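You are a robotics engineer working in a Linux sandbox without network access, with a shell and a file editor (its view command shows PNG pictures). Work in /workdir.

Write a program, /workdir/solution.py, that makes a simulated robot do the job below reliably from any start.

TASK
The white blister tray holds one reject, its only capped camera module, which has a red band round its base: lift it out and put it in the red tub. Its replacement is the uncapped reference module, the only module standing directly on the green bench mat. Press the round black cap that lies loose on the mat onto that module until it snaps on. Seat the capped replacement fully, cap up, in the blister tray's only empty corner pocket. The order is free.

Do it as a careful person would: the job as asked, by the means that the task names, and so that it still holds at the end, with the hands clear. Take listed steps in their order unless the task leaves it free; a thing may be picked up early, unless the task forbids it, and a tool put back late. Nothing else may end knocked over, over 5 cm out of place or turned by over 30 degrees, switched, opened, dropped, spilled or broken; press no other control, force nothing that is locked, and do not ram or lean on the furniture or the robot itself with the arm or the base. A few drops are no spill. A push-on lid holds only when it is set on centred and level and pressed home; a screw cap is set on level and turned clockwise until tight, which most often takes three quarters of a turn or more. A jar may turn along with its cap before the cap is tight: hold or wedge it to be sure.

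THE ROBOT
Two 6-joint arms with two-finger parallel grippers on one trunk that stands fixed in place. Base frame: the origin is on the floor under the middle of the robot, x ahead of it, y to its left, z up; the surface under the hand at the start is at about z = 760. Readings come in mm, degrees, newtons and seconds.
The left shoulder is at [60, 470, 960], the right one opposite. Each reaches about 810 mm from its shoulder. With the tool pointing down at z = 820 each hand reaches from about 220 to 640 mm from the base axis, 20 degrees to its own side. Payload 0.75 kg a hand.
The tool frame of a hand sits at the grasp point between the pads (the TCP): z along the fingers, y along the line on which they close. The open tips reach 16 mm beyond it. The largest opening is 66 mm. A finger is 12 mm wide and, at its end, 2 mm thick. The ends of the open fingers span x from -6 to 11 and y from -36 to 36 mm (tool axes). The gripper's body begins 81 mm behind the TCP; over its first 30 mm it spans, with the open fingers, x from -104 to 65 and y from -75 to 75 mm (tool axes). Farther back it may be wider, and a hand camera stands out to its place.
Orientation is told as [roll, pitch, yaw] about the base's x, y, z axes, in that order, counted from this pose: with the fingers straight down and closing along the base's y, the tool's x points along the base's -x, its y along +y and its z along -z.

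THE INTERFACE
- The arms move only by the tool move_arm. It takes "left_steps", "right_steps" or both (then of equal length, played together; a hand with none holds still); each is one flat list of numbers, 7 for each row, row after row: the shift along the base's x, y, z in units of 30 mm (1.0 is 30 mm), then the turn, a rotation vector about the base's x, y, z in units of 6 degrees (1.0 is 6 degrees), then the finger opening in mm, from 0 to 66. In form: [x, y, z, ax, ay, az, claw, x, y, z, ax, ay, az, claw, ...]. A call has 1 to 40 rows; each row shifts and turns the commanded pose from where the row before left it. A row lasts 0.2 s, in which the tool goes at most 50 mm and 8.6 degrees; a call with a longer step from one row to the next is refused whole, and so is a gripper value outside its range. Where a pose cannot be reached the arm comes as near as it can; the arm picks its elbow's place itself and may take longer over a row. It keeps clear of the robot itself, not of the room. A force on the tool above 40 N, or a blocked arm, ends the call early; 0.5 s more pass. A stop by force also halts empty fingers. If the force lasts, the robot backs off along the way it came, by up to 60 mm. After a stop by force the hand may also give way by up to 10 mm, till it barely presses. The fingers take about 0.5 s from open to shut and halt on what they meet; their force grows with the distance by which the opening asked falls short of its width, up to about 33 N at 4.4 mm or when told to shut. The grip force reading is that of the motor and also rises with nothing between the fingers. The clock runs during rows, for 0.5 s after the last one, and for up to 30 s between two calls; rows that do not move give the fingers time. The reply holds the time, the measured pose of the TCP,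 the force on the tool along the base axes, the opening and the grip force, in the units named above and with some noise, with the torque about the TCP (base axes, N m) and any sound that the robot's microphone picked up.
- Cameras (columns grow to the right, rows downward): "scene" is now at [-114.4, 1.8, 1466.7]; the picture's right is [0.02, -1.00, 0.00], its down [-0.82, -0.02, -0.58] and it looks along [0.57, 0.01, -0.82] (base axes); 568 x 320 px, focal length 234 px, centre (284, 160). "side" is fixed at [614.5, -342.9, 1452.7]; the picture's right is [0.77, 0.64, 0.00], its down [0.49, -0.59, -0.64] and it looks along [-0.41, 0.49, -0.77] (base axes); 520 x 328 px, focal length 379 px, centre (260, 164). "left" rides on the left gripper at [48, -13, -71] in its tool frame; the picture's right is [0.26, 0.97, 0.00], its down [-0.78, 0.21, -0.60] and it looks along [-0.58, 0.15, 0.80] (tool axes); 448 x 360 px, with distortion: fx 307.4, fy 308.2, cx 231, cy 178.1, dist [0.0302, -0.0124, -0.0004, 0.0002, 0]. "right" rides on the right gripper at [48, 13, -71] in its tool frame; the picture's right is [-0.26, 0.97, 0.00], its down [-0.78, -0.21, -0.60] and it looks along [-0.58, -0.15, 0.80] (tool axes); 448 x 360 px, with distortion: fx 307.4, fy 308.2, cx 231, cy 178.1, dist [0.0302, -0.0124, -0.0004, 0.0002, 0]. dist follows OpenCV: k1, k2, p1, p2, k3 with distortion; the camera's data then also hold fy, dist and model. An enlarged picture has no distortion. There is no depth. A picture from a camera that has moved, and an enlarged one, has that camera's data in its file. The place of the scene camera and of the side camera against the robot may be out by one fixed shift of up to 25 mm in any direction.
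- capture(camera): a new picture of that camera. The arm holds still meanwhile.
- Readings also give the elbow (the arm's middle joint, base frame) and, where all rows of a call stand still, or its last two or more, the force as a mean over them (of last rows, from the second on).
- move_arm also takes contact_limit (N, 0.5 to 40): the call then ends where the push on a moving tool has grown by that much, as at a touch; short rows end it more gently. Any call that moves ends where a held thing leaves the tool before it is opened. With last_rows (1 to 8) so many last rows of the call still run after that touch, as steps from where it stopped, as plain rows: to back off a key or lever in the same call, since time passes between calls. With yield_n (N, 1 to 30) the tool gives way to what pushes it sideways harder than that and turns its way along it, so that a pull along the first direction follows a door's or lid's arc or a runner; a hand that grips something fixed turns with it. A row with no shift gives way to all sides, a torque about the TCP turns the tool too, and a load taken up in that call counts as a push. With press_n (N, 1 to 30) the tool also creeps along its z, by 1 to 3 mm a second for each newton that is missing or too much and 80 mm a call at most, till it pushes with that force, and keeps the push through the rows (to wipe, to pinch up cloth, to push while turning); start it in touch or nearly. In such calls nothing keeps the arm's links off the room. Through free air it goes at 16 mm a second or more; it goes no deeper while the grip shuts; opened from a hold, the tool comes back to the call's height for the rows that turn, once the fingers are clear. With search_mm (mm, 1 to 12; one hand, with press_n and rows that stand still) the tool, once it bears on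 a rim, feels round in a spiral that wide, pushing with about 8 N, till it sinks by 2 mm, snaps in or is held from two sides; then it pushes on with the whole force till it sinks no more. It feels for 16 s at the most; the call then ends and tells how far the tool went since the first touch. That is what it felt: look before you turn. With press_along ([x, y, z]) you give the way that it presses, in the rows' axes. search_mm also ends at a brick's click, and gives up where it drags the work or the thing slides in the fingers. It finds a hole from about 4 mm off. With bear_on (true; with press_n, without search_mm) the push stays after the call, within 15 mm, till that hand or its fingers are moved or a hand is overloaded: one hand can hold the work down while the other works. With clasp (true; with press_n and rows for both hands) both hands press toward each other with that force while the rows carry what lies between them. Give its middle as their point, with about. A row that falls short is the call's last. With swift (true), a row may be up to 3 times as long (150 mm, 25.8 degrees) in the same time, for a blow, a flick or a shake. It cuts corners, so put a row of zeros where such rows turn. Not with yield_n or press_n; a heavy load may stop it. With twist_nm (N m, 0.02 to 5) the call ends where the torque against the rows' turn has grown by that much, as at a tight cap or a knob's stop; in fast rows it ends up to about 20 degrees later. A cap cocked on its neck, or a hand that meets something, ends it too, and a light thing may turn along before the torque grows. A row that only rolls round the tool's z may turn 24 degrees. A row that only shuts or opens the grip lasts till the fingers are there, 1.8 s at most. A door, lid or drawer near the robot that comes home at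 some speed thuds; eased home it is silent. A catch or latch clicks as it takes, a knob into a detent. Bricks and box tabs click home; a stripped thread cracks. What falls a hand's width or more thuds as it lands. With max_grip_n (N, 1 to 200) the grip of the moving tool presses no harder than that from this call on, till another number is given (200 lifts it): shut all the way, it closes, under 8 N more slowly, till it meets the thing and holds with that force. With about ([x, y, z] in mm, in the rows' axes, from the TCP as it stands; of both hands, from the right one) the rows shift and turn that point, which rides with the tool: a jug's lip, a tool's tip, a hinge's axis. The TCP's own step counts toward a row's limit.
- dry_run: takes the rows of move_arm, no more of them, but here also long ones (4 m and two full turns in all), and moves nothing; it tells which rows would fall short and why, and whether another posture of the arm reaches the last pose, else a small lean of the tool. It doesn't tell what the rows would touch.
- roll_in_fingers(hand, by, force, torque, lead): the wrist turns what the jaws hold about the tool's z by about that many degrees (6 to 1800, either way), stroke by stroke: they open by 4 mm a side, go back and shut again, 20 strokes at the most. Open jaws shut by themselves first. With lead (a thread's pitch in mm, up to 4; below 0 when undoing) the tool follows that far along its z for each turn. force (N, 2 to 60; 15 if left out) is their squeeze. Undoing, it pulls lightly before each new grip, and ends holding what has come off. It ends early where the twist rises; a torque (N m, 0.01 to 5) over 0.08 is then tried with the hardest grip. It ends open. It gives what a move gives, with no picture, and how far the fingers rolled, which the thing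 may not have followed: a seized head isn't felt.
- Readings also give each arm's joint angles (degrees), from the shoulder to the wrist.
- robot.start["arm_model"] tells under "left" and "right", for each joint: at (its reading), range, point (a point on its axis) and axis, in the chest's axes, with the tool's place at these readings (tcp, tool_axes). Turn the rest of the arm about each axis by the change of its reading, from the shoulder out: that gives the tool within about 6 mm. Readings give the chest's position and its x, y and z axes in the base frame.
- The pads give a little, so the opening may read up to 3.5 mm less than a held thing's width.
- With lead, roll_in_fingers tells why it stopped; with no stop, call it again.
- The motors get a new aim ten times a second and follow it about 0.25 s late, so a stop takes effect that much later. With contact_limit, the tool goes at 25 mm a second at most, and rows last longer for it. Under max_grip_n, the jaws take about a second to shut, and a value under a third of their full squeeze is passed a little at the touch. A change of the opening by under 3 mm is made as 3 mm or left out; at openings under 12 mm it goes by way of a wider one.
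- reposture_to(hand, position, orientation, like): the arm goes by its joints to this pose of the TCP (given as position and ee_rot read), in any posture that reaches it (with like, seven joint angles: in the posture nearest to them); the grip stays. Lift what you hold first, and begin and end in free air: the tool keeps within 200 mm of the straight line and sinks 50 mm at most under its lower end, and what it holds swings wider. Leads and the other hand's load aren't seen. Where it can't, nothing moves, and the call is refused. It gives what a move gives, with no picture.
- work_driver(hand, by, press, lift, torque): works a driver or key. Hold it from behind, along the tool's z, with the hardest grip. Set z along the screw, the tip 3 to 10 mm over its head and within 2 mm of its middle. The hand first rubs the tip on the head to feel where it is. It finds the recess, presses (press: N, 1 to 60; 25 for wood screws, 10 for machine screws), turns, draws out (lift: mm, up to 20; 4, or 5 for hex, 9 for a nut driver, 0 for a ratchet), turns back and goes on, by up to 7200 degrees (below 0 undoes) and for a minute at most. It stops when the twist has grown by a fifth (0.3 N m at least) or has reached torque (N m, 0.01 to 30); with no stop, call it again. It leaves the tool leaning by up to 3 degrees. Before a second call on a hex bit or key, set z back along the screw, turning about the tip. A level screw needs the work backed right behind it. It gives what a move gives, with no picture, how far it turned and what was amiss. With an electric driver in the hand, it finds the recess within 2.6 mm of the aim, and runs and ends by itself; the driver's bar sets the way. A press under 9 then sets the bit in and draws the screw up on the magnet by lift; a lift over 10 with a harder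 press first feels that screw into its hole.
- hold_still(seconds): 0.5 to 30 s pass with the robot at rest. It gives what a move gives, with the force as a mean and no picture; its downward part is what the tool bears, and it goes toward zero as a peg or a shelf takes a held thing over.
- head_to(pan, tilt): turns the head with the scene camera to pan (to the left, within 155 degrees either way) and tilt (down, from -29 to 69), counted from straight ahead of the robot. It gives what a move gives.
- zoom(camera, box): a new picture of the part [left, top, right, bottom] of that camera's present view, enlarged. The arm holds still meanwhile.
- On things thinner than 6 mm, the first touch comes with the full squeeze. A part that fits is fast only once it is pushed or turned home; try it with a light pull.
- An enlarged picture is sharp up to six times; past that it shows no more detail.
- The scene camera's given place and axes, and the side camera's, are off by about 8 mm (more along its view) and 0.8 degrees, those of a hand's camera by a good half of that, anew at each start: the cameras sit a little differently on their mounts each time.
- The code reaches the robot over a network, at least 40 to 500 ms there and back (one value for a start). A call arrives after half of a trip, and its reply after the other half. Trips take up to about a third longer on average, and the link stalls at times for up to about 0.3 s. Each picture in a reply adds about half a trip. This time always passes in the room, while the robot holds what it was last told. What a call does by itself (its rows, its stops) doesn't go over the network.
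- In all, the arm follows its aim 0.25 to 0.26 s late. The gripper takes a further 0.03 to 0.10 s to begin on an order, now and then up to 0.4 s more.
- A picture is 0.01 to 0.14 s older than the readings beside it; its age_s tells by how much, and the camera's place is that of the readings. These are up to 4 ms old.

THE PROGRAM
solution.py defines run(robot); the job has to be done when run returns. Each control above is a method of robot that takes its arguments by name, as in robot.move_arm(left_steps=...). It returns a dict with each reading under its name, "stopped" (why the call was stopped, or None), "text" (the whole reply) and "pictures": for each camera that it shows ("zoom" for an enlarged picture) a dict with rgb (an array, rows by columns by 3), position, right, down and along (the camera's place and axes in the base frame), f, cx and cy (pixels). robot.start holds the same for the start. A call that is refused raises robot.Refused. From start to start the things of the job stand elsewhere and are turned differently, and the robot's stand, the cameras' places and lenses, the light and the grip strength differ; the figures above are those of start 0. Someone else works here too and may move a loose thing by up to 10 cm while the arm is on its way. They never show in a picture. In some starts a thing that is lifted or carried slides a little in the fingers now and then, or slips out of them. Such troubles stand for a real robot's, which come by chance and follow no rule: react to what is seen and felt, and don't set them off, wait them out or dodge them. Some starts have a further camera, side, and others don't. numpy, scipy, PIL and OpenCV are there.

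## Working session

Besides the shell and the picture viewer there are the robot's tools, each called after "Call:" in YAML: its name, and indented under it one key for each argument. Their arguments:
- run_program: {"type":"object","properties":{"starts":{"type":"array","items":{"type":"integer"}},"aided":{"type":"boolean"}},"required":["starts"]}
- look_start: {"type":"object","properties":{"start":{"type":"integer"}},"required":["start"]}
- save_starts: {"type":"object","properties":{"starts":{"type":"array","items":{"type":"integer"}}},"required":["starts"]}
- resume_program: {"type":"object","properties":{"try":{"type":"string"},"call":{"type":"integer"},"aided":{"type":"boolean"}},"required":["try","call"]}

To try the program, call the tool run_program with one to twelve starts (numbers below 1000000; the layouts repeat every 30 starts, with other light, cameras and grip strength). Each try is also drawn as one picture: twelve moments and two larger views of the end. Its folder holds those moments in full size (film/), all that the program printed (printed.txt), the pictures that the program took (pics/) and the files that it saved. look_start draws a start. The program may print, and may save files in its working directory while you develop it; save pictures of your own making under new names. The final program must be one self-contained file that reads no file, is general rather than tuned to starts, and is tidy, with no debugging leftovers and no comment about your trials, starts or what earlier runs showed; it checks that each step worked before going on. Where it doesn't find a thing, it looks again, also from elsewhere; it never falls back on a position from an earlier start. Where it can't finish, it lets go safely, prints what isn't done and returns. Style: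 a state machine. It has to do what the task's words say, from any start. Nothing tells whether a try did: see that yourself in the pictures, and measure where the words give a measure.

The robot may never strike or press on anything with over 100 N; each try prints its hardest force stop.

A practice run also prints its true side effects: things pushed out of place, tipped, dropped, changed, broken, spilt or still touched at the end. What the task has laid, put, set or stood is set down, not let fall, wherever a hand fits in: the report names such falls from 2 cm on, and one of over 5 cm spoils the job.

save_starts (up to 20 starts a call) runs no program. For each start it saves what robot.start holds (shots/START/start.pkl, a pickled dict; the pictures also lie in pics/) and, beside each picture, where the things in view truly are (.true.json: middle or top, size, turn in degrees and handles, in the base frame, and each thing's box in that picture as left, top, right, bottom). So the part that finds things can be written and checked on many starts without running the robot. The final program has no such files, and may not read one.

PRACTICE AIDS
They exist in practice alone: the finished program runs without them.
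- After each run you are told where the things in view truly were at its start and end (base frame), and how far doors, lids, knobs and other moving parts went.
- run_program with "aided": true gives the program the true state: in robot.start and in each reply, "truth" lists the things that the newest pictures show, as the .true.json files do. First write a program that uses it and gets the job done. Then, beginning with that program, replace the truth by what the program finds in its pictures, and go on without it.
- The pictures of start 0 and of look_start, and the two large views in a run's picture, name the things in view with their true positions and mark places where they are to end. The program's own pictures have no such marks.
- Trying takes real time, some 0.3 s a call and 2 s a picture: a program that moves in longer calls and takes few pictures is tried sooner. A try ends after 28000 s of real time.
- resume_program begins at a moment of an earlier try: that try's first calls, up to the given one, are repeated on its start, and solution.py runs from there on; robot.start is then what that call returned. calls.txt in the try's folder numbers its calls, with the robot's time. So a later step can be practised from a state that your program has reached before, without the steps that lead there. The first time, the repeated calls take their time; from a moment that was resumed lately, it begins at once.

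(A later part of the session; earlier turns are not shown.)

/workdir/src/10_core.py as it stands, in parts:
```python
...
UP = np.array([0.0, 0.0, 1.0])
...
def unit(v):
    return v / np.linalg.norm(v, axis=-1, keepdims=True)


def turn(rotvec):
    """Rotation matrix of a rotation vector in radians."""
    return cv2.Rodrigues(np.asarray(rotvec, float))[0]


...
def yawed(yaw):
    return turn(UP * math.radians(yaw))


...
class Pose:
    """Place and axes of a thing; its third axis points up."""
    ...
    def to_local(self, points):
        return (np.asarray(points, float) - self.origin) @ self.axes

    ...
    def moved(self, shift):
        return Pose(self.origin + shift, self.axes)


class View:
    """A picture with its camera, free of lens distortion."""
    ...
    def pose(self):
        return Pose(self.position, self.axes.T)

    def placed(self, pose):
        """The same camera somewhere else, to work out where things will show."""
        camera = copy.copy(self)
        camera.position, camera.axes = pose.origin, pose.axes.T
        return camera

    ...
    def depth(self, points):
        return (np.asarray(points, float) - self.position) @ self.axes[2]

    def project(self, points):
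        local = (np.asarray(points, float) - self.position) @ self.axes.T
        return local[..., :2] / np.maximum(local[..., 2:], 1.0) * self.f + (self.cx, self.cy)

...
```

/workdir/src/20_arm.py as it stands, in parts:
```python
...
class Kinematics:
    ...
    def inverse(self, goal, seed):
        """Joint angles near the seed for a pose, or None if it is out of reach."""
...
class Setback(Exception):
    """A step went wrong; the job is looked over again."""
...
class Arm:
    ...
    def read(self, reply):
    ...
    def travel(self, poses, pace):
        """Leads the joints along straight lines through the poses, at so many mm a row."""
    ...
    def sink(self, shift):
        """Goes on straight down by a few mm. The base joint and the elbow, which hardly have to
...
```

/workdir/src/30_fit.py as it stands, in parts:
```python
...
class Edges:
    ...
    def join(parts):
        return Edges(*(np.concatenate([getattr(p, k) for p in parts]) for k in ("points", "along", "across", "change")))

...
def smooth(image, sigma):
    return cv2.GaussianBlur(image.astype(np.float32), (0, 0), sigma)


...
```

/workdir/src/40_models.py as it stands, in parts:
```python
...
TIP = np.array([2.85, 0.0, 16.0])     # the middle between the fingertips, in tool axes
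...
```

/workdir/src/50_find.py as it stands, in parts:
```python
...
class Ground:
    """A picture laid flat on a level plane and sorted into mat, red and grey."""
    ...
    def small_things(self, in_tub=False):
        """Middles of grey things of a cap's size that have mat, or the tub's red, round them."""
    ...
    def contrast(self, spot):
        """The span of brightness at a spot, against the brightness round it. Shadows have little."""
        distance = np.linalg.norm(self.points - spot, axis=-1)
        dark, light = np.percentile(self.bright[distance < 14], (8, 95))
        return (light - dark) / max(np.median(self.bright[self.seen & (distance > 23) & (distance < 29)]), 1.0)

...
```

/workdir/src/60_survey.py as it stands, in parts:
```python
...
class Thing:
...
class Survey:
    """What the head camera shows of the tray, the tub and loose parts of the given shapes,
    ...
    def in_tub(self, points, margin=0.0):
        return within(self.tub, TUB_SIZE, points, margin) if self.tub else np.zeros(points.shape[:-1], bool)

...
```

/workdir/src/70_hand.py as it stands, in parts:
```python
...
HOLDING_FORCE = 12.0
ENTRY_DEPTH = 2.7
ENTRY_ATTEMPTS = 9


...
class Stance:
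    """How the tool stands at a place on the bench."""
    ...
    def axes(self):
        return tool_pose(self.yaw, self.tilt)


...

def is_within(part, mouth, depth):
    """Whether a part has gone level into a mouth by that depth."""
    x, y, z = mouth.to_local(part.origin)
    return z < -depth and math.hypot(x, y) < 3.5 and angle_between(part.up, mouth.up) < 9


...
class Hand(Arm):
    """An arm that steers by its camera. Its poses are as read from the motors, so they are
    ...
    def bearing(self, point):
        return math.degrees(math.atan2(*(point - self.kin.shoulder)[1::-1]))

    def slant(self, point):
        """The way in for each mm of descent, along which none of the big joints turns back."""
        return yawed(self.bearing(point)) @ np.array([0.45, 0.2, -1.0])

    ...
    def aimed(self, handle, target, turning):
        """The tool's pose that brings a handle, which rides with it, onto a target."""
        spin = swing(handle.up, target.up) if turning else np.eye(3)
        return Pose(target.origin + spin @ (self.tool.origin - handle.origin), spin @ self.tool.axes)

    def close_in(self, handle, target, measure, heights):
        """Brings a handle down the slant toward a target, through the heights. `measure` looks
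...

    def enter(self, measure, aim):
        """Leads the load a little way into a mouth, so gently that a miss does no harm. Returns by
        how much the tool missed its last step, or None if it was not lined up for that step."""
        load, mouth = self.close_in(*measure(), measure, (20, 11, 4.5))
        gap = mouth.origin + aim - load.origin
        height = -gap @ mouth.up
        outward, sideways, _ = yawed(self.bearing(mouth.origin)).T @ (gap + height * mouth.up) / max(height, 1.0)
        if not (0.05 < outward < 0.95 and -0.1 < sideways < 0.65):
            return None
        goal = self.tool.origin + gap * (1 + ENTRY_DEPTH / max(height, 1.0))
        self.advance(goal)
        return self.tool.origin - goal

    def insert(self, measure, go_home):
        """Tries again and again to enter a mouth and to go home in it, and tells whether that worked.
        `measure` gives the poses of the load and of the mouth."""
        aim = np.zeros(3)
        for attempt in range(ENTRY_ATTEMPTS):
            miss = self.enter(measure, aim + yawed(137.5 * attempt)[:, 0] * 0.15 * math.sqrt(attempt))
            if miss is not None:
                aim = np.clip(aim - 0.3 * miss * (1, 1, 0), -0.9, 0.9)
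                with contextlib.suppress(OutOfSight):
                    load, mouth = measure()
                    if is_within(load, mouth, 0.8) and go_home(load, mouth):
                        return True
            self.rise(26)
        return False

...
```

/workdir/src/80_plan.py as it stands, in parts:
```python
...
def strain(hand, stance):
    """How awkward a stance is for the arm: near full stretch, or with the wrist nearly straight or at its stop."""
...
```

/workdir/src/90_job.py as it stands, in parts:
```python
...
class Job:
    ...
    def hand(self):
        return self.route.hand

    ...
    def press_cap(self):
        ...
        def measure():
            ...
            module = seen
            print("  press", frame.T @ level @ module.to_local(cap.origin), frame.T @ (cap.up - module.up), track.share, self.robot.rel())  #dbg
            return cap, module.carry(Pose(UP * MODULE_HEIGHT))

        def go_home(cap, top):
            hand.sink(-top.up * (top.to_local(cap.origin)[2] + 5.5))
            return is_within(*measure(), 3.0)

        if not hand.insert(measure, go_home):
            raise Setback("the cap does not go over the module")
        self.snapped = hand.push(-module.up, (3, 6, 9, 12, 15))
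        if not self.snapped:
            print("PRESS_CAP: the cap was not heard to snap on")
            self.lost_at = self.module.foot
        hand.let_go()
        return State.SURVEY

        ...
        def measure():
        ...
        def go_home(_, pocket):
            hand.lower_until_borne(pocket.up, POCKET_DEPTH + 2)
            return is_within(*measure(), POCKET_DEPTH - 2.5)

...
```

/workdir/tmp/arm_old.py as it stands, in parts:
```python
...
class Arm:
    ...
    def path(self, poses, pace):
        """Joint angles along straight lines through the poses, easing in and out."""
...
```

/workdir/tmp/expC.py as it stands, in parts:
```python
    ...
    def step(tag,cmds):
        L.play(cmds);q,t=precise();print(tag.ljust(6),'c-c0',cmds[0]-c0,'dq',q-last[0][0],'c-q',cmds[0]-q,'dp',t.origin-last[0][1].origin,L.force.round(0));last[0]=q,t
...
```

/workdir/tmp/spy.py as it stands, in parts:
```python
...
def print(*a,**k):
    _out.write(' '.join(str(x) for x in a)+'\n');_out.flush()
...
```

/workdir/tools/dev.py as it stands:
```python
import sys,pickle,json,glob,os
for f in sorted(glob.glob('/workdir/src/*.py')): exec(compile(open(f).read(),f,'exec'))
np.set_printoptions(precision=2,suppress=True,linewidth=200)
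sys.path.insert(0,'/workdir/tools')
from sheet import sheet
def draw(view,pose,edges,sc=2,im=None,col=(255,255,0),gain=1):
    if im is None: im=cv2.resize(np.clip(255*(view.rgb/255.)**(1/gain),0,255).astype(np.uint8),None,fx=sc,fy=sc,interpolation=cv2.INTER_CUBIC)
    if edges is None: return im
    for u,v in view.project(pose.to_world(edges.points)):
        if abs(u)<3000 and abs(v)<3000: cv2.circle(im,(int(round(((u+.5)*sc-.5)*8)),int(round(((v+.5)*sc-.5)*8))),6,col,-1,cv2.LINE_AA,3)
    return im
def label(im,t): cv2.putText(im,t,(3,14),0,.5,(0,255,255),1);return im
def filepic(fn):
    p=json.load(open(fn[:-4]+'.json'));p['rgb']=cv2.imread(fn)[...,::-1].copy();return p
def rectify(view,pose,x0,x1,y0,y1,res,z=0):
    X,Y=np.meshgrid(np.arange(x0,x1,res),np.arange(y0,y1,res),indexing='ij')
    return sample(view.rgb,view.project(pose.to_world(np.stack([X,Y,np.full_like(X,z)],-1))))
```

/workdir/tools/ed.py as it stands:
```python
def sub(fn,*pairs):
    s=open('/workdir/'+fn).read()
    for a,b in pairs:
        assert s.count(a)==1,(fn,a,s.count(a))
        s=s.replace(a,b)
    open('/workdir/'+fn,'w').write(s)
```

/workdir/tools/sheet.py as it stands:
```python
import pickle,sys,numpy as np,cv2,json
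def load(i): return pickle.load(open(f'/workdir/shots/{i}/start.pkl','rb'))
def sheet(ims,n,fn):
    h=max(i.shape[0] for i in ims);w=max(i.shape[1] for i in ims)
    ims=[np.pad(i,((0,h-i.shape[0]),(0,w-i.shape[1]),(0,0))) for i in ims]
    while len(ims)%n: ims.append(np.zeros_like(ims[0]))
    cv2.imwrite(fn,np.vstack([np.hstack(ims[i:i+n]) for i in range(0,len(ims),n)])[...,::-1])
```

```bash
cd /workdir; python3 - <<'E'
import sys;sys.path.insert(0,'tools')
from ed import sub
sub('src/70_hand.py',
('''    def enter(self, measure, aim):
        """Leads the load a little way into a mouth, so gently that a miss does no harm. Returns by
        how much the tool missed its last step, or None if it was not lined up for that step."""
        load, mouth = self.close_in(*measure(), measure, (20, 11, 4.5))
''','''    def enter(self, measure, aim, lean):
        """Leads the load a little way into a mouth, so gently that a miss does no harm. Its leading edge
        is raised by `lean` degrees. Returns by how much the tool missed its last step, or None if it
        was not lined up for that step."""
        def leaning():
            load, mouth = measure()
            back = turn(unit(np.cross(UP, self.slant(mouth.origin))) * math.radians(lean))
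            return Pose(load.origin, back @ load.axes), mouth

        load, mouth = self.close_in(*leaning(), leaning, (20, 11, 5))
'''),
('''    def insert(self, measure, go_home):''','''    def insert(self, measure, go_home, lean):'''),
('''0.15 * math.sqrt(attempt))
            if miss is not None:
                aim = np.clip(aim - 0.3 * miss * (1, 1, 0), -0.9, 0.9)
                with contextlib.suppress(OutOfSight):
                    load, mouth = measure()
                    if is_within(load, mouth, 0.8) and go_home(load, mouth):
                        return True
''','''0.2 * math.sqrt(attempt), lean)
            if miss is not None and miss[2] < 1.8:
                with contextlib.suppress(OutOfSight):
                    load, mouth = measure()
                    if is_within(load, mouth, 0.8, 9 + lean) and go_home(load, mouth):
                        return True
'''),
('''        aim = np.zeros(3)
        for attempt in range(ENTRY_ATTEMPTS):
            miss = self.enter(measure, aim + yawed''','''        for attempt in range(ENTRY_ATTEMPTS):
            miss = self.enter(measure, yawed'''),
('''def is_within(part, mouth, depth):
    """Whether a part has gone level into a mouth by that depth."""''','''def is_within(part, mouth, depth, lean=9.0):
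    """Whether a part has gone into a mouth by that depth, and leans no more than so many degrees."""'''),
("mouth.up) < 9\n","mouth.up) < lean\n"),
("ENTRY_DEPTH = 2.7","ENTRY_DEPTH = 3.4"),
("ENTRY_ATTEMPTS = 9","ENTRY_ATTEMPTS = 9\nCAP_LEAN = 8.0"))
sub('src/90_job.py',
('''            hand.sink(-top.up * (top.to_local(cap.origin)[2] + 5.5))
''','''            deeper = cap.origin - top.up * (top.to_local(cap.origin)[2] + 5.5)
            hand.travel([hand.aimed(cap, Pose(deeper, top.axes), True)], 5)
'''),
('''        if not hand.insert(measure, go_home):
            raise Setback("the cap''','''        if not hand.insert(measure, go_home, CAP_LEAN):
            raise Setback("the cap'''),
('''        if not hand.insert(measure, go_home):
            raise Setback("the repl''','''        if not hand.insert(measure, go_home, 0.0):
            raise Setback("the repl'''))
E
cat > tmp/o1.py <<'E'
exec(open('/workdir/tools/dev.py').read())
import re
S=[]
for run in ['024_start3','024_start13','024_start16']:
    m,T,data=pickle.load(open('runs/'+run+'/data.pkl','rb'))
    for i,d in enumerate(data):
        if d['tag'].startswith('PICK_UP') and d['pic'].get('dist') is None:
            for t in d['truth']:
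                if t['name'] in('round cap','reference module') and t.get('tilt',0)>20:
                    S.append((run,i,t['name'],t['tilt'],t.get('box')))
print(len(S));print(S[::6])
E
python3 tmp/o1.py; python3 - <<'E'
import pickle
D=pickle.load(open('/workdir/tmp/odd.pkl','rb'));print(len(D),type(D[0]),[type(x) for x in D[0]] if not isinstance(D[0],dict) else D[0].keys())
E
cat tmp/n5.py
```

```text
266
[('024_start3', 120, 'round cap', 180, None), ('024_start3', 138, 'round cap', 180, None), ('024_start3', 160, 'round cap', 180, None), ('024_start3', 167, 'round cap', 180, None), ('024_start3', 178, 'round cap', 180, None), ('024_start3', 192, 'round cap', 180, None), ('024_start3', 213, 'round cap', 180, None), ('024_start3', 236, 'round cap', 180, None), ('024_start3', 281, 'round cap', 180, None), ('024_start3', 322, 'round cap', 180, None), ('024_start3', 353, 'round cap', 180, None), ('024_start3', 390, 'round cap', 180, None), ('024_start13', 52, 'round cap', 180, None), ('024_start13', 58, 'round cap', 180, None), ('024_start13', 70, 'round cap', 180, None), ('024_start13', 79, 'reference module', 122, None), ('024_start13', 82, 'reference module', 122, None), ('024_start13', 93, 'round cap', 180, None), ('024_start13', 111, 'round cap', 180, None), ('024_start13', 136, 'round cap', 180, None), ('024_start13', 163, 'round cap', 180, None), ('024_start13', 184, 'round cap', 180, None), ('024_start13', 212, 'round cap', 180, None), ('024_start13', 242, 'round cap', 180, None), ('024_start13', 256, 'round cap', 180, None), ('024_start13', 286, 'round cap', 180, None), ('024_start16', 106, 'round cap', 180, None), ('024_start16', 120, 'round cap', 180, None), ('024_start16', 139, 'round cap', 180, None), ('024_start16', 152, 'round cap', 180, None), ('024_start16',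 165, 'round cap', 180, None), ('024_start16', 171, 'round cap', 180, None), ('024_start16', 186, 'round cap', 180, None), ('024_start16', 198, 'round cap', 180, None), ('024_start16', 210, 'round cap', 180, None), ('024_start16', 247, 'round cap', 180, None), ('024_start16', 264, 'round cap', 180, None), ('024_start16', 285, 'round cap', 180, None), ('024_start16', 301, 'round cap', 180, None), ('024_start16', 317, 'round cap', 180, None), ('024_start16', 330, 'round cap', 180, None), ('024_start16', 342, 'round cap', 180, None), ('024_start16', 353, 'reference module', 90, None), ('024_start16', 356, 'reference module', 90, None), ('024_start16', 359, 'reference module', 90, None)]
21 <class 'tuple'> [<class 'int'>, <class 'int'>, <class 'str'>, <class 'dict'>, <class 'numpy.ndarray'>, <class 'numpy.ndarray'>, <class 'float'>]
exec(open('tools/dev.py').read())
import time
res=pickle.load(open('tmp/odd.pkl','rb'))
for r,i,tag,pic,o,ax,share in res:
    v=View(pic);shape=CAP if 'rou' in tag else CAPPED
    spot=v.on_plane((v.width/2,v.height/2),772);t=time.time()
    pose,sh=fit_tumbled(v,shape,spot,13)
    p2=track(v,shape.tumbled,pose.moved((1,1,1)),4,least=0.3)
    print(r,i,tag,pose.to_world(shape.middle),pose.up,round(sh,2),round(time.time()-t,1),track.share,p2 and p2.origin-pose.origin,'stand',round(fit_part(v,shape.standing,Pose(spot-shape.middle),10,26,3)[1],2),'mod',round(fit_part(v,module_edges,Pose(spot-shape.middle),10,26,3)[1],2))
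```

```bash
cd /workdir; cat > tmp/o2.py <<'E'
exec(open('/workdir/tools/dev.py').read())
ims=[]
def add(pic,t):
    v=View(pic);rgb=smooth(v.rgb,1.6)
    g=(2*rgb[...,1]-rgb[...,0]-rgb[...,2])/(rgb.sum(2)+12)
    g=(rgb[...,1]-rgb[...,0])/(rgb.sum(2)+12)
    lv=np.median(g[g>0.04]) if (g>.04).any() else .1
    a=cv2.resize(draw(v,None,None,1,gain=1.6),(300,240));b=cv2.resize(np.clip(g/lv*170+30,0,255).astype(np.uint8),(300,240))
    ims.extend([label(a,t),np.dstack([b]*3)])
for run,idx in [('024_start3',[120,138,167]),('024_start13',[35,65,79]),('024_start16',[106,139,353])]:
    m,T,data=pickle.load(open('runs/'+run+'/data.pkl','rb'))
    for i in idx: add(data[i]['pic'],f'{run[9:]} {i}')
for r,i,tag,pic,o,ax,share in pickle.load(open('tmp/odd.pkl','rb'))[::2][:9]: add(pic,f'{r} {i} {tag}')
sheet(ims,6,'tmp/a.png')
E
python3 tmp/o2.py
```

```text
(no output)
```

View /workdir/tmp/a.png

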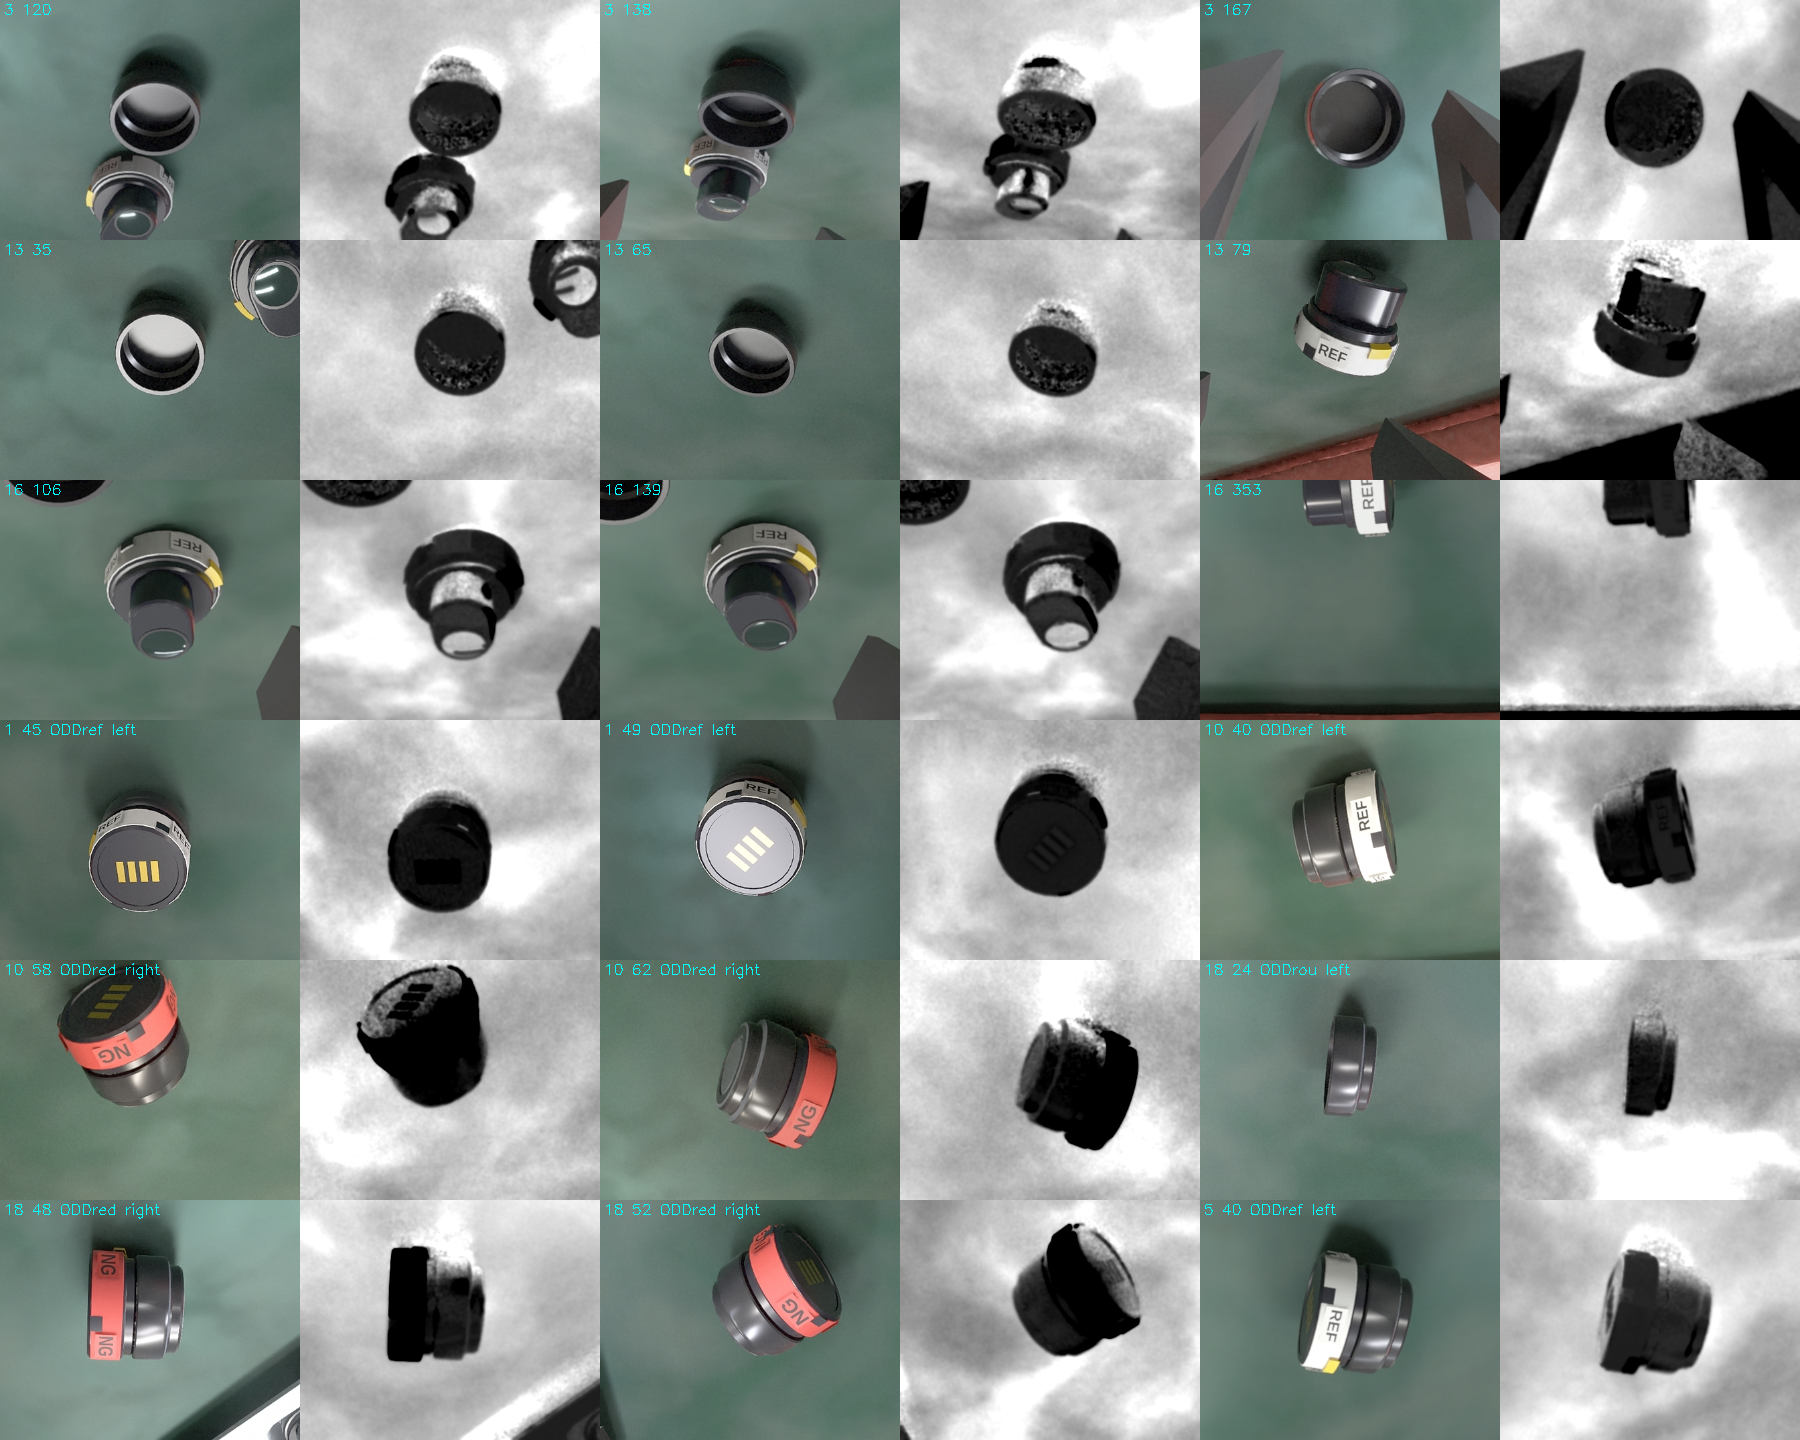

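```bash
cd /workdir; cat > tmp/o3.py <<'E'
exec(open('/workdir/tools/dev.py').read())
import re
ims=[]
for run in ['024_start3','024_start13','024_start16']:
    m,T,data=pickle.load(open('runs/'+run+'/data.pkl','rb'))
    idx=[i for i,d in enumerate(data) if d['tag']=='SURVEY scene' and d['pic']['f']<240]
    for k,i in enumerate(idx):
        class R:
            n=i
            def head_to(s,**k): pass
            def capture(s,camera): return {'pictures':{'scene':data[i]['pic']}}
            def zoom(s,camera,box): s.n+=1;return {'pictures':{'zoom':data[s.n]['pic']}}
        if k%3!=1: continue
        Survey.identify=lambda s,spot,sh:Thing(spot)
        P=print;print=lambda *a,**k:None
        s=Survey(R(),(0,50),[],None);print=P
        g=s.ground;c0=Ground.contrast;Ground.contrast=lambda s,sp:9
        sp=[x for x in g.small_things() if s.mat_edge<x[0]<650 and not s.in_tub(x)];Ground.contrast=c0
        tr=[(t['name'][:3],t['centre'][:2],t['tilt']) for t in data[i]['truth'] if t['name'] in('reference module','round cap') and t['centre'][2]<774 and t['centre'][0]<585]
        print(run[9:],k,[(tuple(x[:2].round().astype(int).tolist()),round(float(g.contrast(x)),2)) for x in sp],tr)
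        if k in(1,4) :
            v=View(data[i+2]['pic']);v=v.placed(v.pose.moved(UP*s.lift));im=draw(v,None,None,1.5)
            for x in sp: cv2.circle(im,tuple((v.project(x)*1.5).astype(int).tolist()),16,(255,255,0),1)
            ims.append(im)
sheet(ims[:4]+ims[4:6],2,'tmp/a.png')
E
python3 tmp/o3.py
```

```text
13 1 [((450, 246), 1.43), ((458, 206), 0.92)] [('ref', [475.0, 231.0], 0), ('rou', [478.0, 194.0], 180)]
13 4 [((390, 196), 1.52), ((458, 208), 0.93)] [('ref', [412.0, 184.0], 0), ('rou', [478.0, 194.0], 180)]
13 7 [((356, 380), 1.67), ((429, 298), 0.92)] [('ref', [378.0, 366.0], 0), ('rou', [451.0, 283.0], 180)]
13 10 [((356, 380), 1.66), ((429, 298), 0.88)] [('ref', [378.0, 366.0], 0), ('rou', [451.0, 283.0], 180)]
13 13 [((356, 380), 1.64), ((429, 298), 0.9)] [('ref', [378.0, 366.0], 0), ('rou', [451.0, 283.0], 180)]
13 16 [((356, 380), 1.66), ((429, 298), 0.92)] [('ref', [378.0, 366.0], 0), ('rou', [451.0, 283.0], 180)]
13 19 [((356, 380), 1.67), ((429, 298), 0.93)] [('ref', [378.0, 366.0], 0), ('rou', [451.0, 283.0], 180)]
13 22 [((356, 380), 1.66), ((429, 298), 0.92)] [('ref', [378.0, 366.0], 0), ('rou', [451.0, 283.0], 180)]
13 25 [((356, 380), 1.67), ((429, 298), 0.9)] [('ref', [378.0, 366.0], 0), ('rou', [451.0, 283.0], 180)]
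```

View /workdir/tmp/a.png

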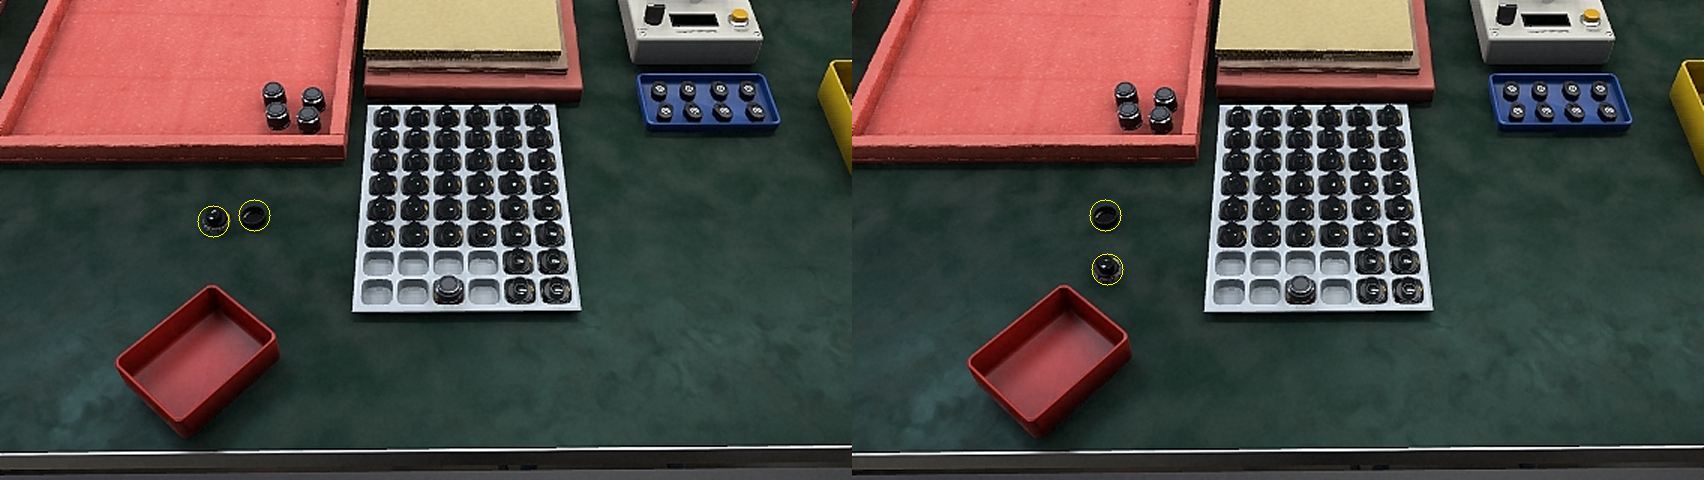

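```bash
cd /workdir; cat > tmp/o3.py <<'E'
exec(open('/workdir/tools/dev.py').read())
import re
ims=[]
Survey.identify=lambda s,spot,sh:Thing(spot)
for run in ['024_start3','024_start16']+[f'025_start{k}' for k in (3,12)]+[f'023_start{k}' for k in (0,12,13)]+[f'024_start{k}' for k in (1,5,8)]:
    m,T,data=pickle.load(open('runs/'+run+'/data.pkl','rb'))
    f0=data[0]['pic']['f']
    idx=[i for i,d in enumerate(data) if d['tag']=='SURVEY scene' and abs(d['pic']['f']-f0)<.1]
    for k,i in enumerate(idx):
        class R:
            n=i
            def head_to(s,**k): pass
            def capture(s,camera): return {'pictures':{'scene':data[i]['pic']}}
            def zoom(s,camera,box): s.n+=1;return {'pictures':{'zoom':data[s.n]['pic']}}
        if k%4!=0 and len(idx)>8: continue
        P=print;print=lambda *a,**k:None
        s=Survey(R(),(0,50),[],None);print=P
        g=s.ground;c0=Ground.contrast;Ground.contrast=lambda s,sp:9
        sp=[x for x in g.small_things() if s.mat_edge<x[0]<650 and not s.in_tub(x)];Ground.contrast=c0
        def dark(spot):
            distance = np.linalg.norm(g.points - spot, axis=-1)
            return np.percentile(g.bright[distance < 14],8)/np.median(g.bright[g.seen & (distance > 23) & (distance < 29)])
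        def red(spot):
            distance = np.linalg.norm(g.points - spot, axis=-1)
            return g.red[distance<29].mean()
        tr=[(t['name'][:3],*map(int,t['centre'][:2]),t['tilt']) for t in data[i]['truth'] if t['name'] in('reference module','round cap') and t['centre'][2]<774 and t['centre'][0]<585 and t['centre'][1]>-300]
        print(run[2:3],run[9:],k,[(*x[:2].round().astype(int).tolist(),round(float(g.contrast(x)),2),round(float(dark(x)),2),round(float(red(x)),2)) for x in sp],tr)
        if k==4 and len(ims)<2:
            v=View(data[i+2]['pic']);v=v.placed(v.pose.moved(UP*s.lift));im=draw(v,None,None,1.5)
            for x in sp: cv2.circle(im,tuple((v.project(x)*1.5).astype(int).tolist()),16,(255,255,0),1)
            ims.append(im)
sheet(ims,2,'tmp/a.png')
E
python3 tmp/o3.py
```

```text
4 3 0 [(456, 136, 1.86, 0.71, 0.0), (501, 70, 1.62, 0.16, 0.0), (566, 178, 0.28, 1.03, 0.04), (650, 372, 0.26, 0.87, 0.29), (585, 228, 0.78, 0.43, 0.38), (603, 354, 0.33, 0.78, 0.35)] [('ref', 515, 64, 0), ('rou', 470, 130, 0)]
4 3 4 [(508, 66, 1.8, 0.14, 0.0), (402, 156, 0.89, 0.16, 0.0), (548, 210, 0.13, 1.08, 0.0), (578, 178, 0.83, 0.53, 0.25), (584, 232, 0.76, 0.49, 0.36), (650, 372, 0.19, 0.9, 0.29), (582, 122, 0.69, 0.59, 0.35), (618, 365, 1.19, 0.9, 0.32), (573, 396, 0.66, 0.81, 0.28), (584, 59, 0.86, 0.48, 0.4), (528, 176, 0.12, 1.08, 0.0)] [('ref', 522, 61, 0), ('rou', 413, 149, 180)]
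4 3 8 [(380, 130, 1.78, 0.16, 0.0), (450, 198, 1.0, 0.12, 0.0), (525, 174, 0.13, 1.08, 0.0), (572, 179, 0.43, 0.83, 0.14), (546, 210, 0.14, 1.05, 0.0), (645, 372, 0.15, 0.93, 0.28), (582, 124, 0.68, 0.61, 0.35), (584, 240, 0.79, 0.44, 0.36), (548, 116, 0.25, 1.08, 0.0), (584, 59, 0.88, 0.47, 0.4)] [('ref', 393, 123, 0), ('rou', 461, 190, 180)]
4 3 12 [(378, 130, 1.79, 0.17, 0.0), (450, 198, 0.98, 0.11, 0.0), (576, 179, 0.75, 0.56, 0.22), (549, 116, 0.25, 1.06, 0.0), (604, 359, 0.22, 0.8, 0.3), (646, 372, 0.2, 0.93, 0.28), (536, 182, 0.12, 1.02, 0.0), (548, 208, 0.14, 1.05, 0.0), (584, 234, 0.8, 0.48, 0.37), (582, 60, 0.89, 0.48, 0.38), (584, 119, 0.73, 0.55, 0.38)] [('ref', 393, 123, 0), ('rou', 461, 190, 180)]
4 3 16 [(447, 197, 0.94, 0.15, 0.0), (374, 131, 1.51, 0.18, 0.01), (548, 113, 0.23, 1.1, 0.0), (564, 180, 0.32, 0.99, 0.06), (546, 210, 0.11, 1.07, 0.0), (580, 230, 0.7, 0.5, 0.35), (578, 120, 0.8, 0.59, 0.33), (579, 58, 0.89, 0.52, 0.36), (644, 371, 0.19, 0.9, 0.28), (594, 352, 0.25, 0.78, 0.29)] [('ref', 393, 123, 0), ('rou', 461, 190, 180)]
4 3 20 [(447, 197, 1.01, 0.14, 0.0), (374, 130, 1.9, 0.15, 0.01), (568, 178, 0.51, 0.76, 0.14), (636, 370, 0.22, 0.89, 0.29), (546, 209, 0.14, 1.04, 0.0), (580, 232, 0.7, 0.55, 0.35), (524, 173, 0.16, 1.05, 0.0), (579, 119, 0.81, 0.59, 0.36), (580, 58, 0.9, 0.5, 0.4), (568, 398, 1.16, 0.8, 0.3)] [('ref', 393, 123, 0), ('rou', 461, 190, 180)]
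4 3 24 [(447, 197, 0.94, 0.14, 0.0), (375, 130, 1.95, 0.17, 0.0), (572, 178, 0.72, 0.6, 0.19), (640, 371, 0.17, 0.91, 0.27), (548, 209, 0.13, 1.06, 0.0), (582, 234, 0.67, 0.52, 0.38), (579, 120, 0.81, 0.57, 0.36), (520, 173, 0.14, 1.05, 0.0), (558, 338, 0.18, 1.07, 0.0), (580, 56, 0.91, 0.47, 0.4), (602, 354, 0.21, 0.83, 0.35)] [('ref', 393, 123, 0), ('rou', 461, 190, 180)]
4 16 0 [(486, 58, 1.53, 0.17, 0.0), (464, 148, 1.6, 0.78, 0.0), (573, 190, 0.3, 1.02, 0.05), (592, 240, 0.67, 0.43, 0.42)] [('ref', 493, 40, 0), ('rou', 470, 130, 0)]
4 16 4 [(490, 56, 1.58, 0.16, 0.0), (446, 38, 1.06, 0.13, 0.0), (578, 190, 0.62, 0.66, 0.16), (650, 383, 0.26, 0.92, 0.28), (590, 242, 0.68, 0.51, 0.37), (590, 136, 0.75, 0.54, 0.39), (590, 68, 0.97, 0.45, 0.41), (615, 370, 0.43, 0.87, 0.37)] [('ref', 497, 38, 0)]
4 16 8 [(490, 56, 1.58, 0.16, 0.0), (446, 40, 0.99, 0.13, 0.0), (576, 191, 0.5, 0.78, 0.13), (590, 242, 0.71, 0.51, 0.37), (648, 383, 0.23, 0.94, 0.28), (590, 134, 0.74, 0.55, 0.39), (590, 68, 0.97, 0.44, 0.41), (554, 221, 0.11, 1.06, 0.0), (610, 366, 0.26, 0.87, 0.37)] [('ref', 497, 38, 0)]
4 16 12 [(494, 44, 1.57, 0.17, 0.0), (408, 125, 0.86, 0.12, 0.0), (578, 191, 0.64, 0.63, 0.15), (650, 383, 0.24, 0.91, 0.28), (590, 239, 0.68, 0.51, 0.37), (590, 132, 0.76, 0.55, 0.39), (555, 224, 0.1, 1.08, 0.0), (590, 70, 0.95, 0.45, 0.41)] [('ref', 501, 26, 0), ('rou', 412, 106, 180)]
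4 16 16 [(472, -20, 1.45, 0.19, 0.0), (408, 125, 0.86, 0.12, 0.0), (579, 191, 0.76, 0.49, 0.18), (590, 242, 0.7, 0.5, 0.37), (590, 134, 0.74, 0.57, 0.39), (590, 70, 0.95, 0.45, 0.41)] [('ref', 479, -38, 0), ('rou', 412, 106, 180)]
4 16 20 [(472, -22, 1.42, 0.24, 0.0), (408, 125, 0.81, 0.12, 0.0), (582, 191, 0.77, 0.54, 0.21), (646, 383, 0.22, 0.91, 0.28), (590, 240, 0.68, 0.48, 0.36), (590, 136, 0.63, 0.61, 0.38), (591, 68, 0.84, 0.46, 0.42)] [('ref', 479, -38, 0), ('rou', 412, 106, 180)]
4 16 24 [(472, -20, 1.44, 0.24, 0.0), (408, 125, 0.81, 0.12, 0.0), (578, 191, 0.5, 0.79, 0.13), (650, 383, 0.25, 0.93, 0.28), (591, 242, 0.67, 0.48, 0.39), (590, 132, 0.66, 0.61, 0.38), (591, 68, 0.81, 0.46, 0.42), (556, 126, 0.25, 1.09, 0.0)] [('ref', 479, -38, 0), ('rou', 412, 106, 180)]
5 3 0 [(456, 136, 1.86, 0.71, 0.0), (501, 70, 1.62, 0.16, 0.0), (566, 178, 0.28, 1.03, 0.04), (650, 372, 0.26, 0.87, 0.29), (585, 228, 0.78, 0.43, 0.38), (603, 354, 0.33, 0.78, 0.35)] [('ref', 515, 64, 0), ('rou', 470, 130, 0)]
5 12 0 [(512, 38, 1.7, 0.14, 0.0), (434, 66, 1.74, 0.55, 0.0), (633, 302, 0.19, 0.95, 0.2), (612, 293, 3.34, 0.88, 0.37)] [('ref', 498, 50, 0)]
3 0 0 [(465, 108, 2.1, 0.36, 0.0), (405, 16, 1.51, 0.27, 0.22)] [('ref', 406, 35, 0), ('rou', 470, 130, 0)]
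3 0 1 [(410, 17, 2.11, 0.33, 0.1)] [('ref', 407, 37, 0)]
3 0 2 [(596, 142, 0.65, 0.42, 0.42)] [('ref', 435, -82, 0)]
3 0 3 [] [('ref', 435, -82, 0)]
3 12 0 [(512, 38, 1.68, 0.19, 0.0), (434, 66, 1.99, 0.55, 0.0), (633, 304, 0.19, 0.96, 0.17)] [('ref', 498, 50, 0)]
3 12 1 [(516, 38, 2.4, 0.28, 0.0), (634, 310, 0.21, 0.97, 0.11)] [('ref', 499, 50, 0)]
3 12 2 [(344, 68, 2.18, 0.29, 0.0), (633, 308, 0.24, 0.98, 0.11)] [('ref', 326, 81, 0)]
3 12 3 [(636, 311, 0.26, 0.96, 0.1)] [('ref', 385, -133, 0)]
3 12 4 [(639, 312, 0.26, 0.99, 0.11)] [('ref', 385, -133, 0)]
3 12 5 [(632, 306, 0.19, 1.0, 0.12)] [('ref', 385, -133, 0)]
3 12 6 [(630, 305, 0.22, 0.99, 0.13)] [('ref', 385, -133, 0)]
3 13 0 [(452, 245, 1.71, 0.16, 0.0), (396, 293, 1.85, 0.38, 0.0)] [('ref', 474, 231, 0), ('rou', 420, 280, 0)]
3 13 1 [(452, 242, 1.72, 0.13, 0.0), (428, 172, 1.86, 0.47, 0.0)] [('ref', 475, 231, 0), ('rou', 451, 159, 0)]
3 13 2 [(456, 245, 2.3, 0.2, 0.0)] [('ref', 475, 231, 0)]
3 13 3 [] [('ref', 384, 62, 0)]
3 13 4 [] [('ref', 385, 62, 0)]
4 1 0 [(436, 83, 1.23, 0.16, 0.0), (414, 173, 1.38, 0.83, 0.0), (618, 416, 0.2, 0.93, 0.18), (522, 212, 0.25, 1.07, 0.03)] [('ref', 443, 91, 0), ('rou', 420, 180, 0)]
4 5 0 [(454, -2, 1.33, 0.14, 0.0), (462, 134, 1.91, 0.41, 0.0)] [('ref', 463, -7, 0), ('rou', 470, 130, 0)]
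4 8 0 [(518, 176, 1.33, 0.26, 0.0), (468, 227, 1.47, 0.92, 0.0), (584, 269, 0.77, 0.53, 0.22), (592, 324, 0.66, 0.48, 0.4), (592, 212, 0.68, 0.53, 0.39), (594, 143, 0.79, 0.54, 0.39)] [('ref', 520, 179, 0), ('rou', 470, 230, 0)]
```

View /workdir/tmp/a.png

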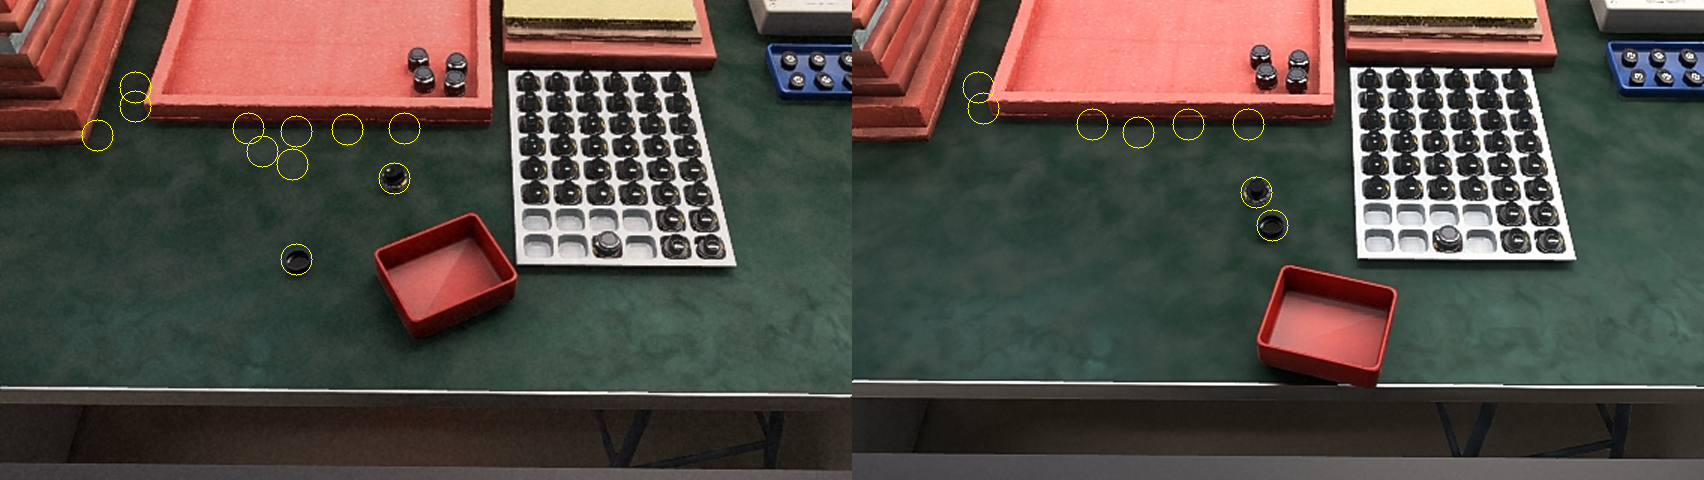

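```bash
cd /workdir; cat > tmp/o4.py <<'E'
exec(open('/workdir/tools/dev.py').read())
class R: start=pickle.load(open('shots/3/start.pkl','rb'))
h=Hand(R,'left');print(h.kin.low,h.kin.high,h.kin.home)
for r in (330,400,470,540,600):
  for off in (0,30,60,90,-60,-90):
    out=[]
    for tilt in (-34,-26,-18,0,22,38):
        p=h.kin.shoulder*(1,1,0)+yawed(-40)@(r,0,0)+UP*760
        st=Stance(p,-40+off,tilt)
        base = h.kin.home[0] + h.kin.axes[0, 2] * (-40 - h.bearing(h.kin.tcp))
        q=h.kin.inverse(Pose(p+UP*20-st.axes@TIP,st.axes),(base,35,100,0,45,off))
        out.append('      -      ' if q is None else f'{q[2]:3.0f},{q[3]:4.0f},{q[4]:3.0f}'+('*' if strain(h,st)==np.inf else ' '))
    print(r,f'{off:3d}',' | '.join(out))
E
python3 tmp/o4.py; grep -B14 -A3 'stopped 218' runs/024_start16/log.txt | cut -c1-150;  grep -n 'force on the tool passed' runs/024_start3/log.txt runs/024_start16/log.txt | cut -c1-100
```

```text
[-175. -104.    2. -175. -105. -175.] [175.  70. 178. 175. 126. 175.] [40.96  9.02 84.33  0.03 87.49 40.83]
330   0  94,  -0, 82  | 102,  -0, 72  | 109,  -0, 62  | 124,  -0, 39  | 142,   0,  6  | 153,  -0,-23 
330  30  98,  12, 78  | 104,  11, 69  | 110,   9, 60  | 124,   0, 39  | 139, -49, 18  | 147,-109, 28 
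330  60 107,  25, 69  | 112,  22, 61  | 116,  17, 54  | 124,   0, 39  | 132, -41, 33  | 135, -66, 42 
330  90 120,  40, 55  | 122,  34, 49  | 123,  26, 44  | 125,   0, 39  | 123, -30, 46  | 120, -42, 58 
330 -60 107, -25, 69  | 112, -22, 61  | 116, -17, 54  | 124,  -0, 39  | 132,  41, 33  | 134,  66, 42 
330 -90 120, -40, 55  | 122, -34, 49  | 123, -26, 44  | 125,  -0, 39  | 123,  30, 46  | 119,  42, 58 
400   0  72,  -0, 93  |  81,  -0, 82  |  89,  -0, 71  | 107,  -0, 46  | 127,   0, 13  | 138,  -0,-14 
400  30  76,  13, 89  |  84,  11, 79  |  92,   8, 69  | 108,   0, 46  | 124, -36, 22  | 133, -97, 25 
400  60  88,  25, 77  |  93,  21, 69  |  98,  16, 61  | 108,   0, 46  | 116, -35, 38  | 120, -61, 44 
400  90 104,  38, 60  | 106,  31, 55  | 107,  23, 51  | 108,   0, 46  | 107, -28, 52  | 103, -41, 63 
400 -60  88, -25, 77  |  93, -21, 69  |  98, -16, 61  | 108,  -0, 46  | 116,  35, 38  | 120,  61, 44 
400 -90 104, -38, 60  | 106, -31, 55  | 107, -23, 51  | 108,  -0, 46  | 107,  28, 53  | 103,  41, 63 
470   0  35,  -0,112* |  52,  -0, 97  |  65,  -0, 83  |  88,  -0, 55  | 110,   0, 21  | 123,  -0, -6 
470  30  45,  14,104* |  58,  11, 92  |  68,   8, 80  |  88,   0, 55  | 107, -27, 29  | 118, -81, 24 
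470  60  64,  25, 87  |  71,  20, 79  |  77,  15, 71  |  89,   0, 55  |  99, -30, 44  | 103, -55, 47 
470  90  85,  36, 67  |  86,  29, 62  |  88,  21, 59  |  89,   0, 55  |  87, -25, 60  |  84, -39, 69 
470 -60  64, -25, 87  |  71, -20, 79  |  77, -15, 71  |  89,  -0, 55  |  99,  30, 44  | 103,  55, 47 
470 -90  85, -36, 67  |  86, -29, 62  |  88, -21, 59  |  89,  -0, 55  |  87,  25, 60  |  84,  39, 69 
540   0       -       |       -       |       -       |  63,  -0, 67  |  92,  -0, 30  | 106,   0,  3 
540  30       -       |       -       |  25,   8,102* |  64,   0, 67  |  88, -21, 37  | 100, -63, 26 
540  60       -       |  33,  20, 96* |  46,  15, 86  |  64,   0, 67  |  78, -26, 53  |  84, -49, 52 
540  90  59,  34, 77  |  61,  27, 73  |  63,  19, 70  |  65,   0, 67  |  63, -23, 71  |  58, -38, 79 
540 -60       -       |  33, -20, 97* |  46, -15, 86  |  64,  -0, 67  |  78,  26, 53  |  84,  49, 52 
540 -90  59, -34, 77  |  61, -27, 73  |  63, -19, 70  |  65,  -0, 67  |  63,  23, 71  |  58,  38, 79 
600   0       -       |       -       |       -       |  20,  -0, 89* |  72,  -0, 40  |  90,   0, 11 
600  30       -       |       -       |       -       |  21,   0, 89* |  68, -17, 47  |  83, -48, 30 
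600  60       -       |       -       |       -       |  23,   0, 87* |  53, -23, 64  |  62, -43, 58 
600  90       -       |       -       |  19,  18, 91* |  26,   0, 86* |  15, -22, 93* |       -      
600 -60       -       |       -       |       -       |  23,  -0, 88* |  53,  23, 64  |  62,  43, 58 
600 -90       -       |       -       |  18, -18, 91* |  25,  -0, 86* |  14,  22, 93* |       -      
  identify [ 589.50   68.00  768.00] uncapped module 0.0
  darkened [ 0.00  0.00  0.00  0.00]
survey [ 541.85 -152.77  771.00] [324.09 -15.88 759.99] uncapped module[ 492   55] None[ 447   38] None[ 590   68]
route left 0.2 PRESS_CAP [(580, 15, 20), (599, 0, 20)]
== PICK_UP t=240
  cand loose cap [ 482.27   17.27  738.39] [ 465.42   21.77  752.39] [ 0.02  0.01  1.00] 0.25
  tumbled [ 476.55   19.16  741.13] [ 0.94 -0.34  0.02] 0.45
  cand loose cap [ 533.27   32.27  738.39] [ 546.65   31.21  714.29] [ 0.04 -0.03  1.00] 0.21
  tumbled [ 514.44   35.83  753.81] [-0.20  0.08 -0.98] 0.41
  cand loose cap [435.77 -87.73 738.39] [426.93 -65.97 752.20] [-0.04 -0.02  1.00] 0.16
  tumbled [422.76 -73.25 782.38] [-0.01  0.73 -0.68] 0.42
  cand loose cap [ 530.27   23.27  738.39] [ 542.34   19.73  717.94] [ 0.05  0.02  1.00] 0.24
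  tumbled [ 555.22   18.72  723.39] [-0.54  0.37 -0.76] 0.49
route left 34.2 SET_ASIDE [(628, 9, 38), (469, -60, -34)]
   !! stopped 218 stopped in row 15 (left hand): the force on the tool passed its limit at 40 N (the readings are from after the stop); the commanded 
PICK_UP: the left arm was stopped: stopped in row 15 (left hand): the force on the tool passed its limit at 40 N (the readings are from after the stop
== RECOVER t=278
== LET_GO t=278
runs/024_start3/log.txt:328:   !! stopped 460 stopped in row 21 (left hand): the force on the tool p
runs/024_start3/log.txt:329:PICK_UP: the left arm was stopped: stopped in row 21 (left hand): the fo
runs/024_start3/log.txt:482:   !! stopped 600 stopped in row 19 (left hand): the force on the tool p
runs/024_start3/log.txt:483:PICK_UP: the left arm was stopped: stopped in row 19 (left hand): the fo
runs/024_start16/log.txt:129:   !! stopped 218 stopped in row 15 (left hand): the force on the tool 
runs/024_start16/log.txt:130:PICK_UP: the left arm was stopped: stopped in row 15 (left hand): the f
runs/024_start16/log.txt:293:   !! stopped 364 stopped in row 3 (left hand): the force on the tool p
runs/024_start16/log.txt:294:SET_ASIDE: the left arm was stopped: stopped in row 3 (left hand): the 
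```

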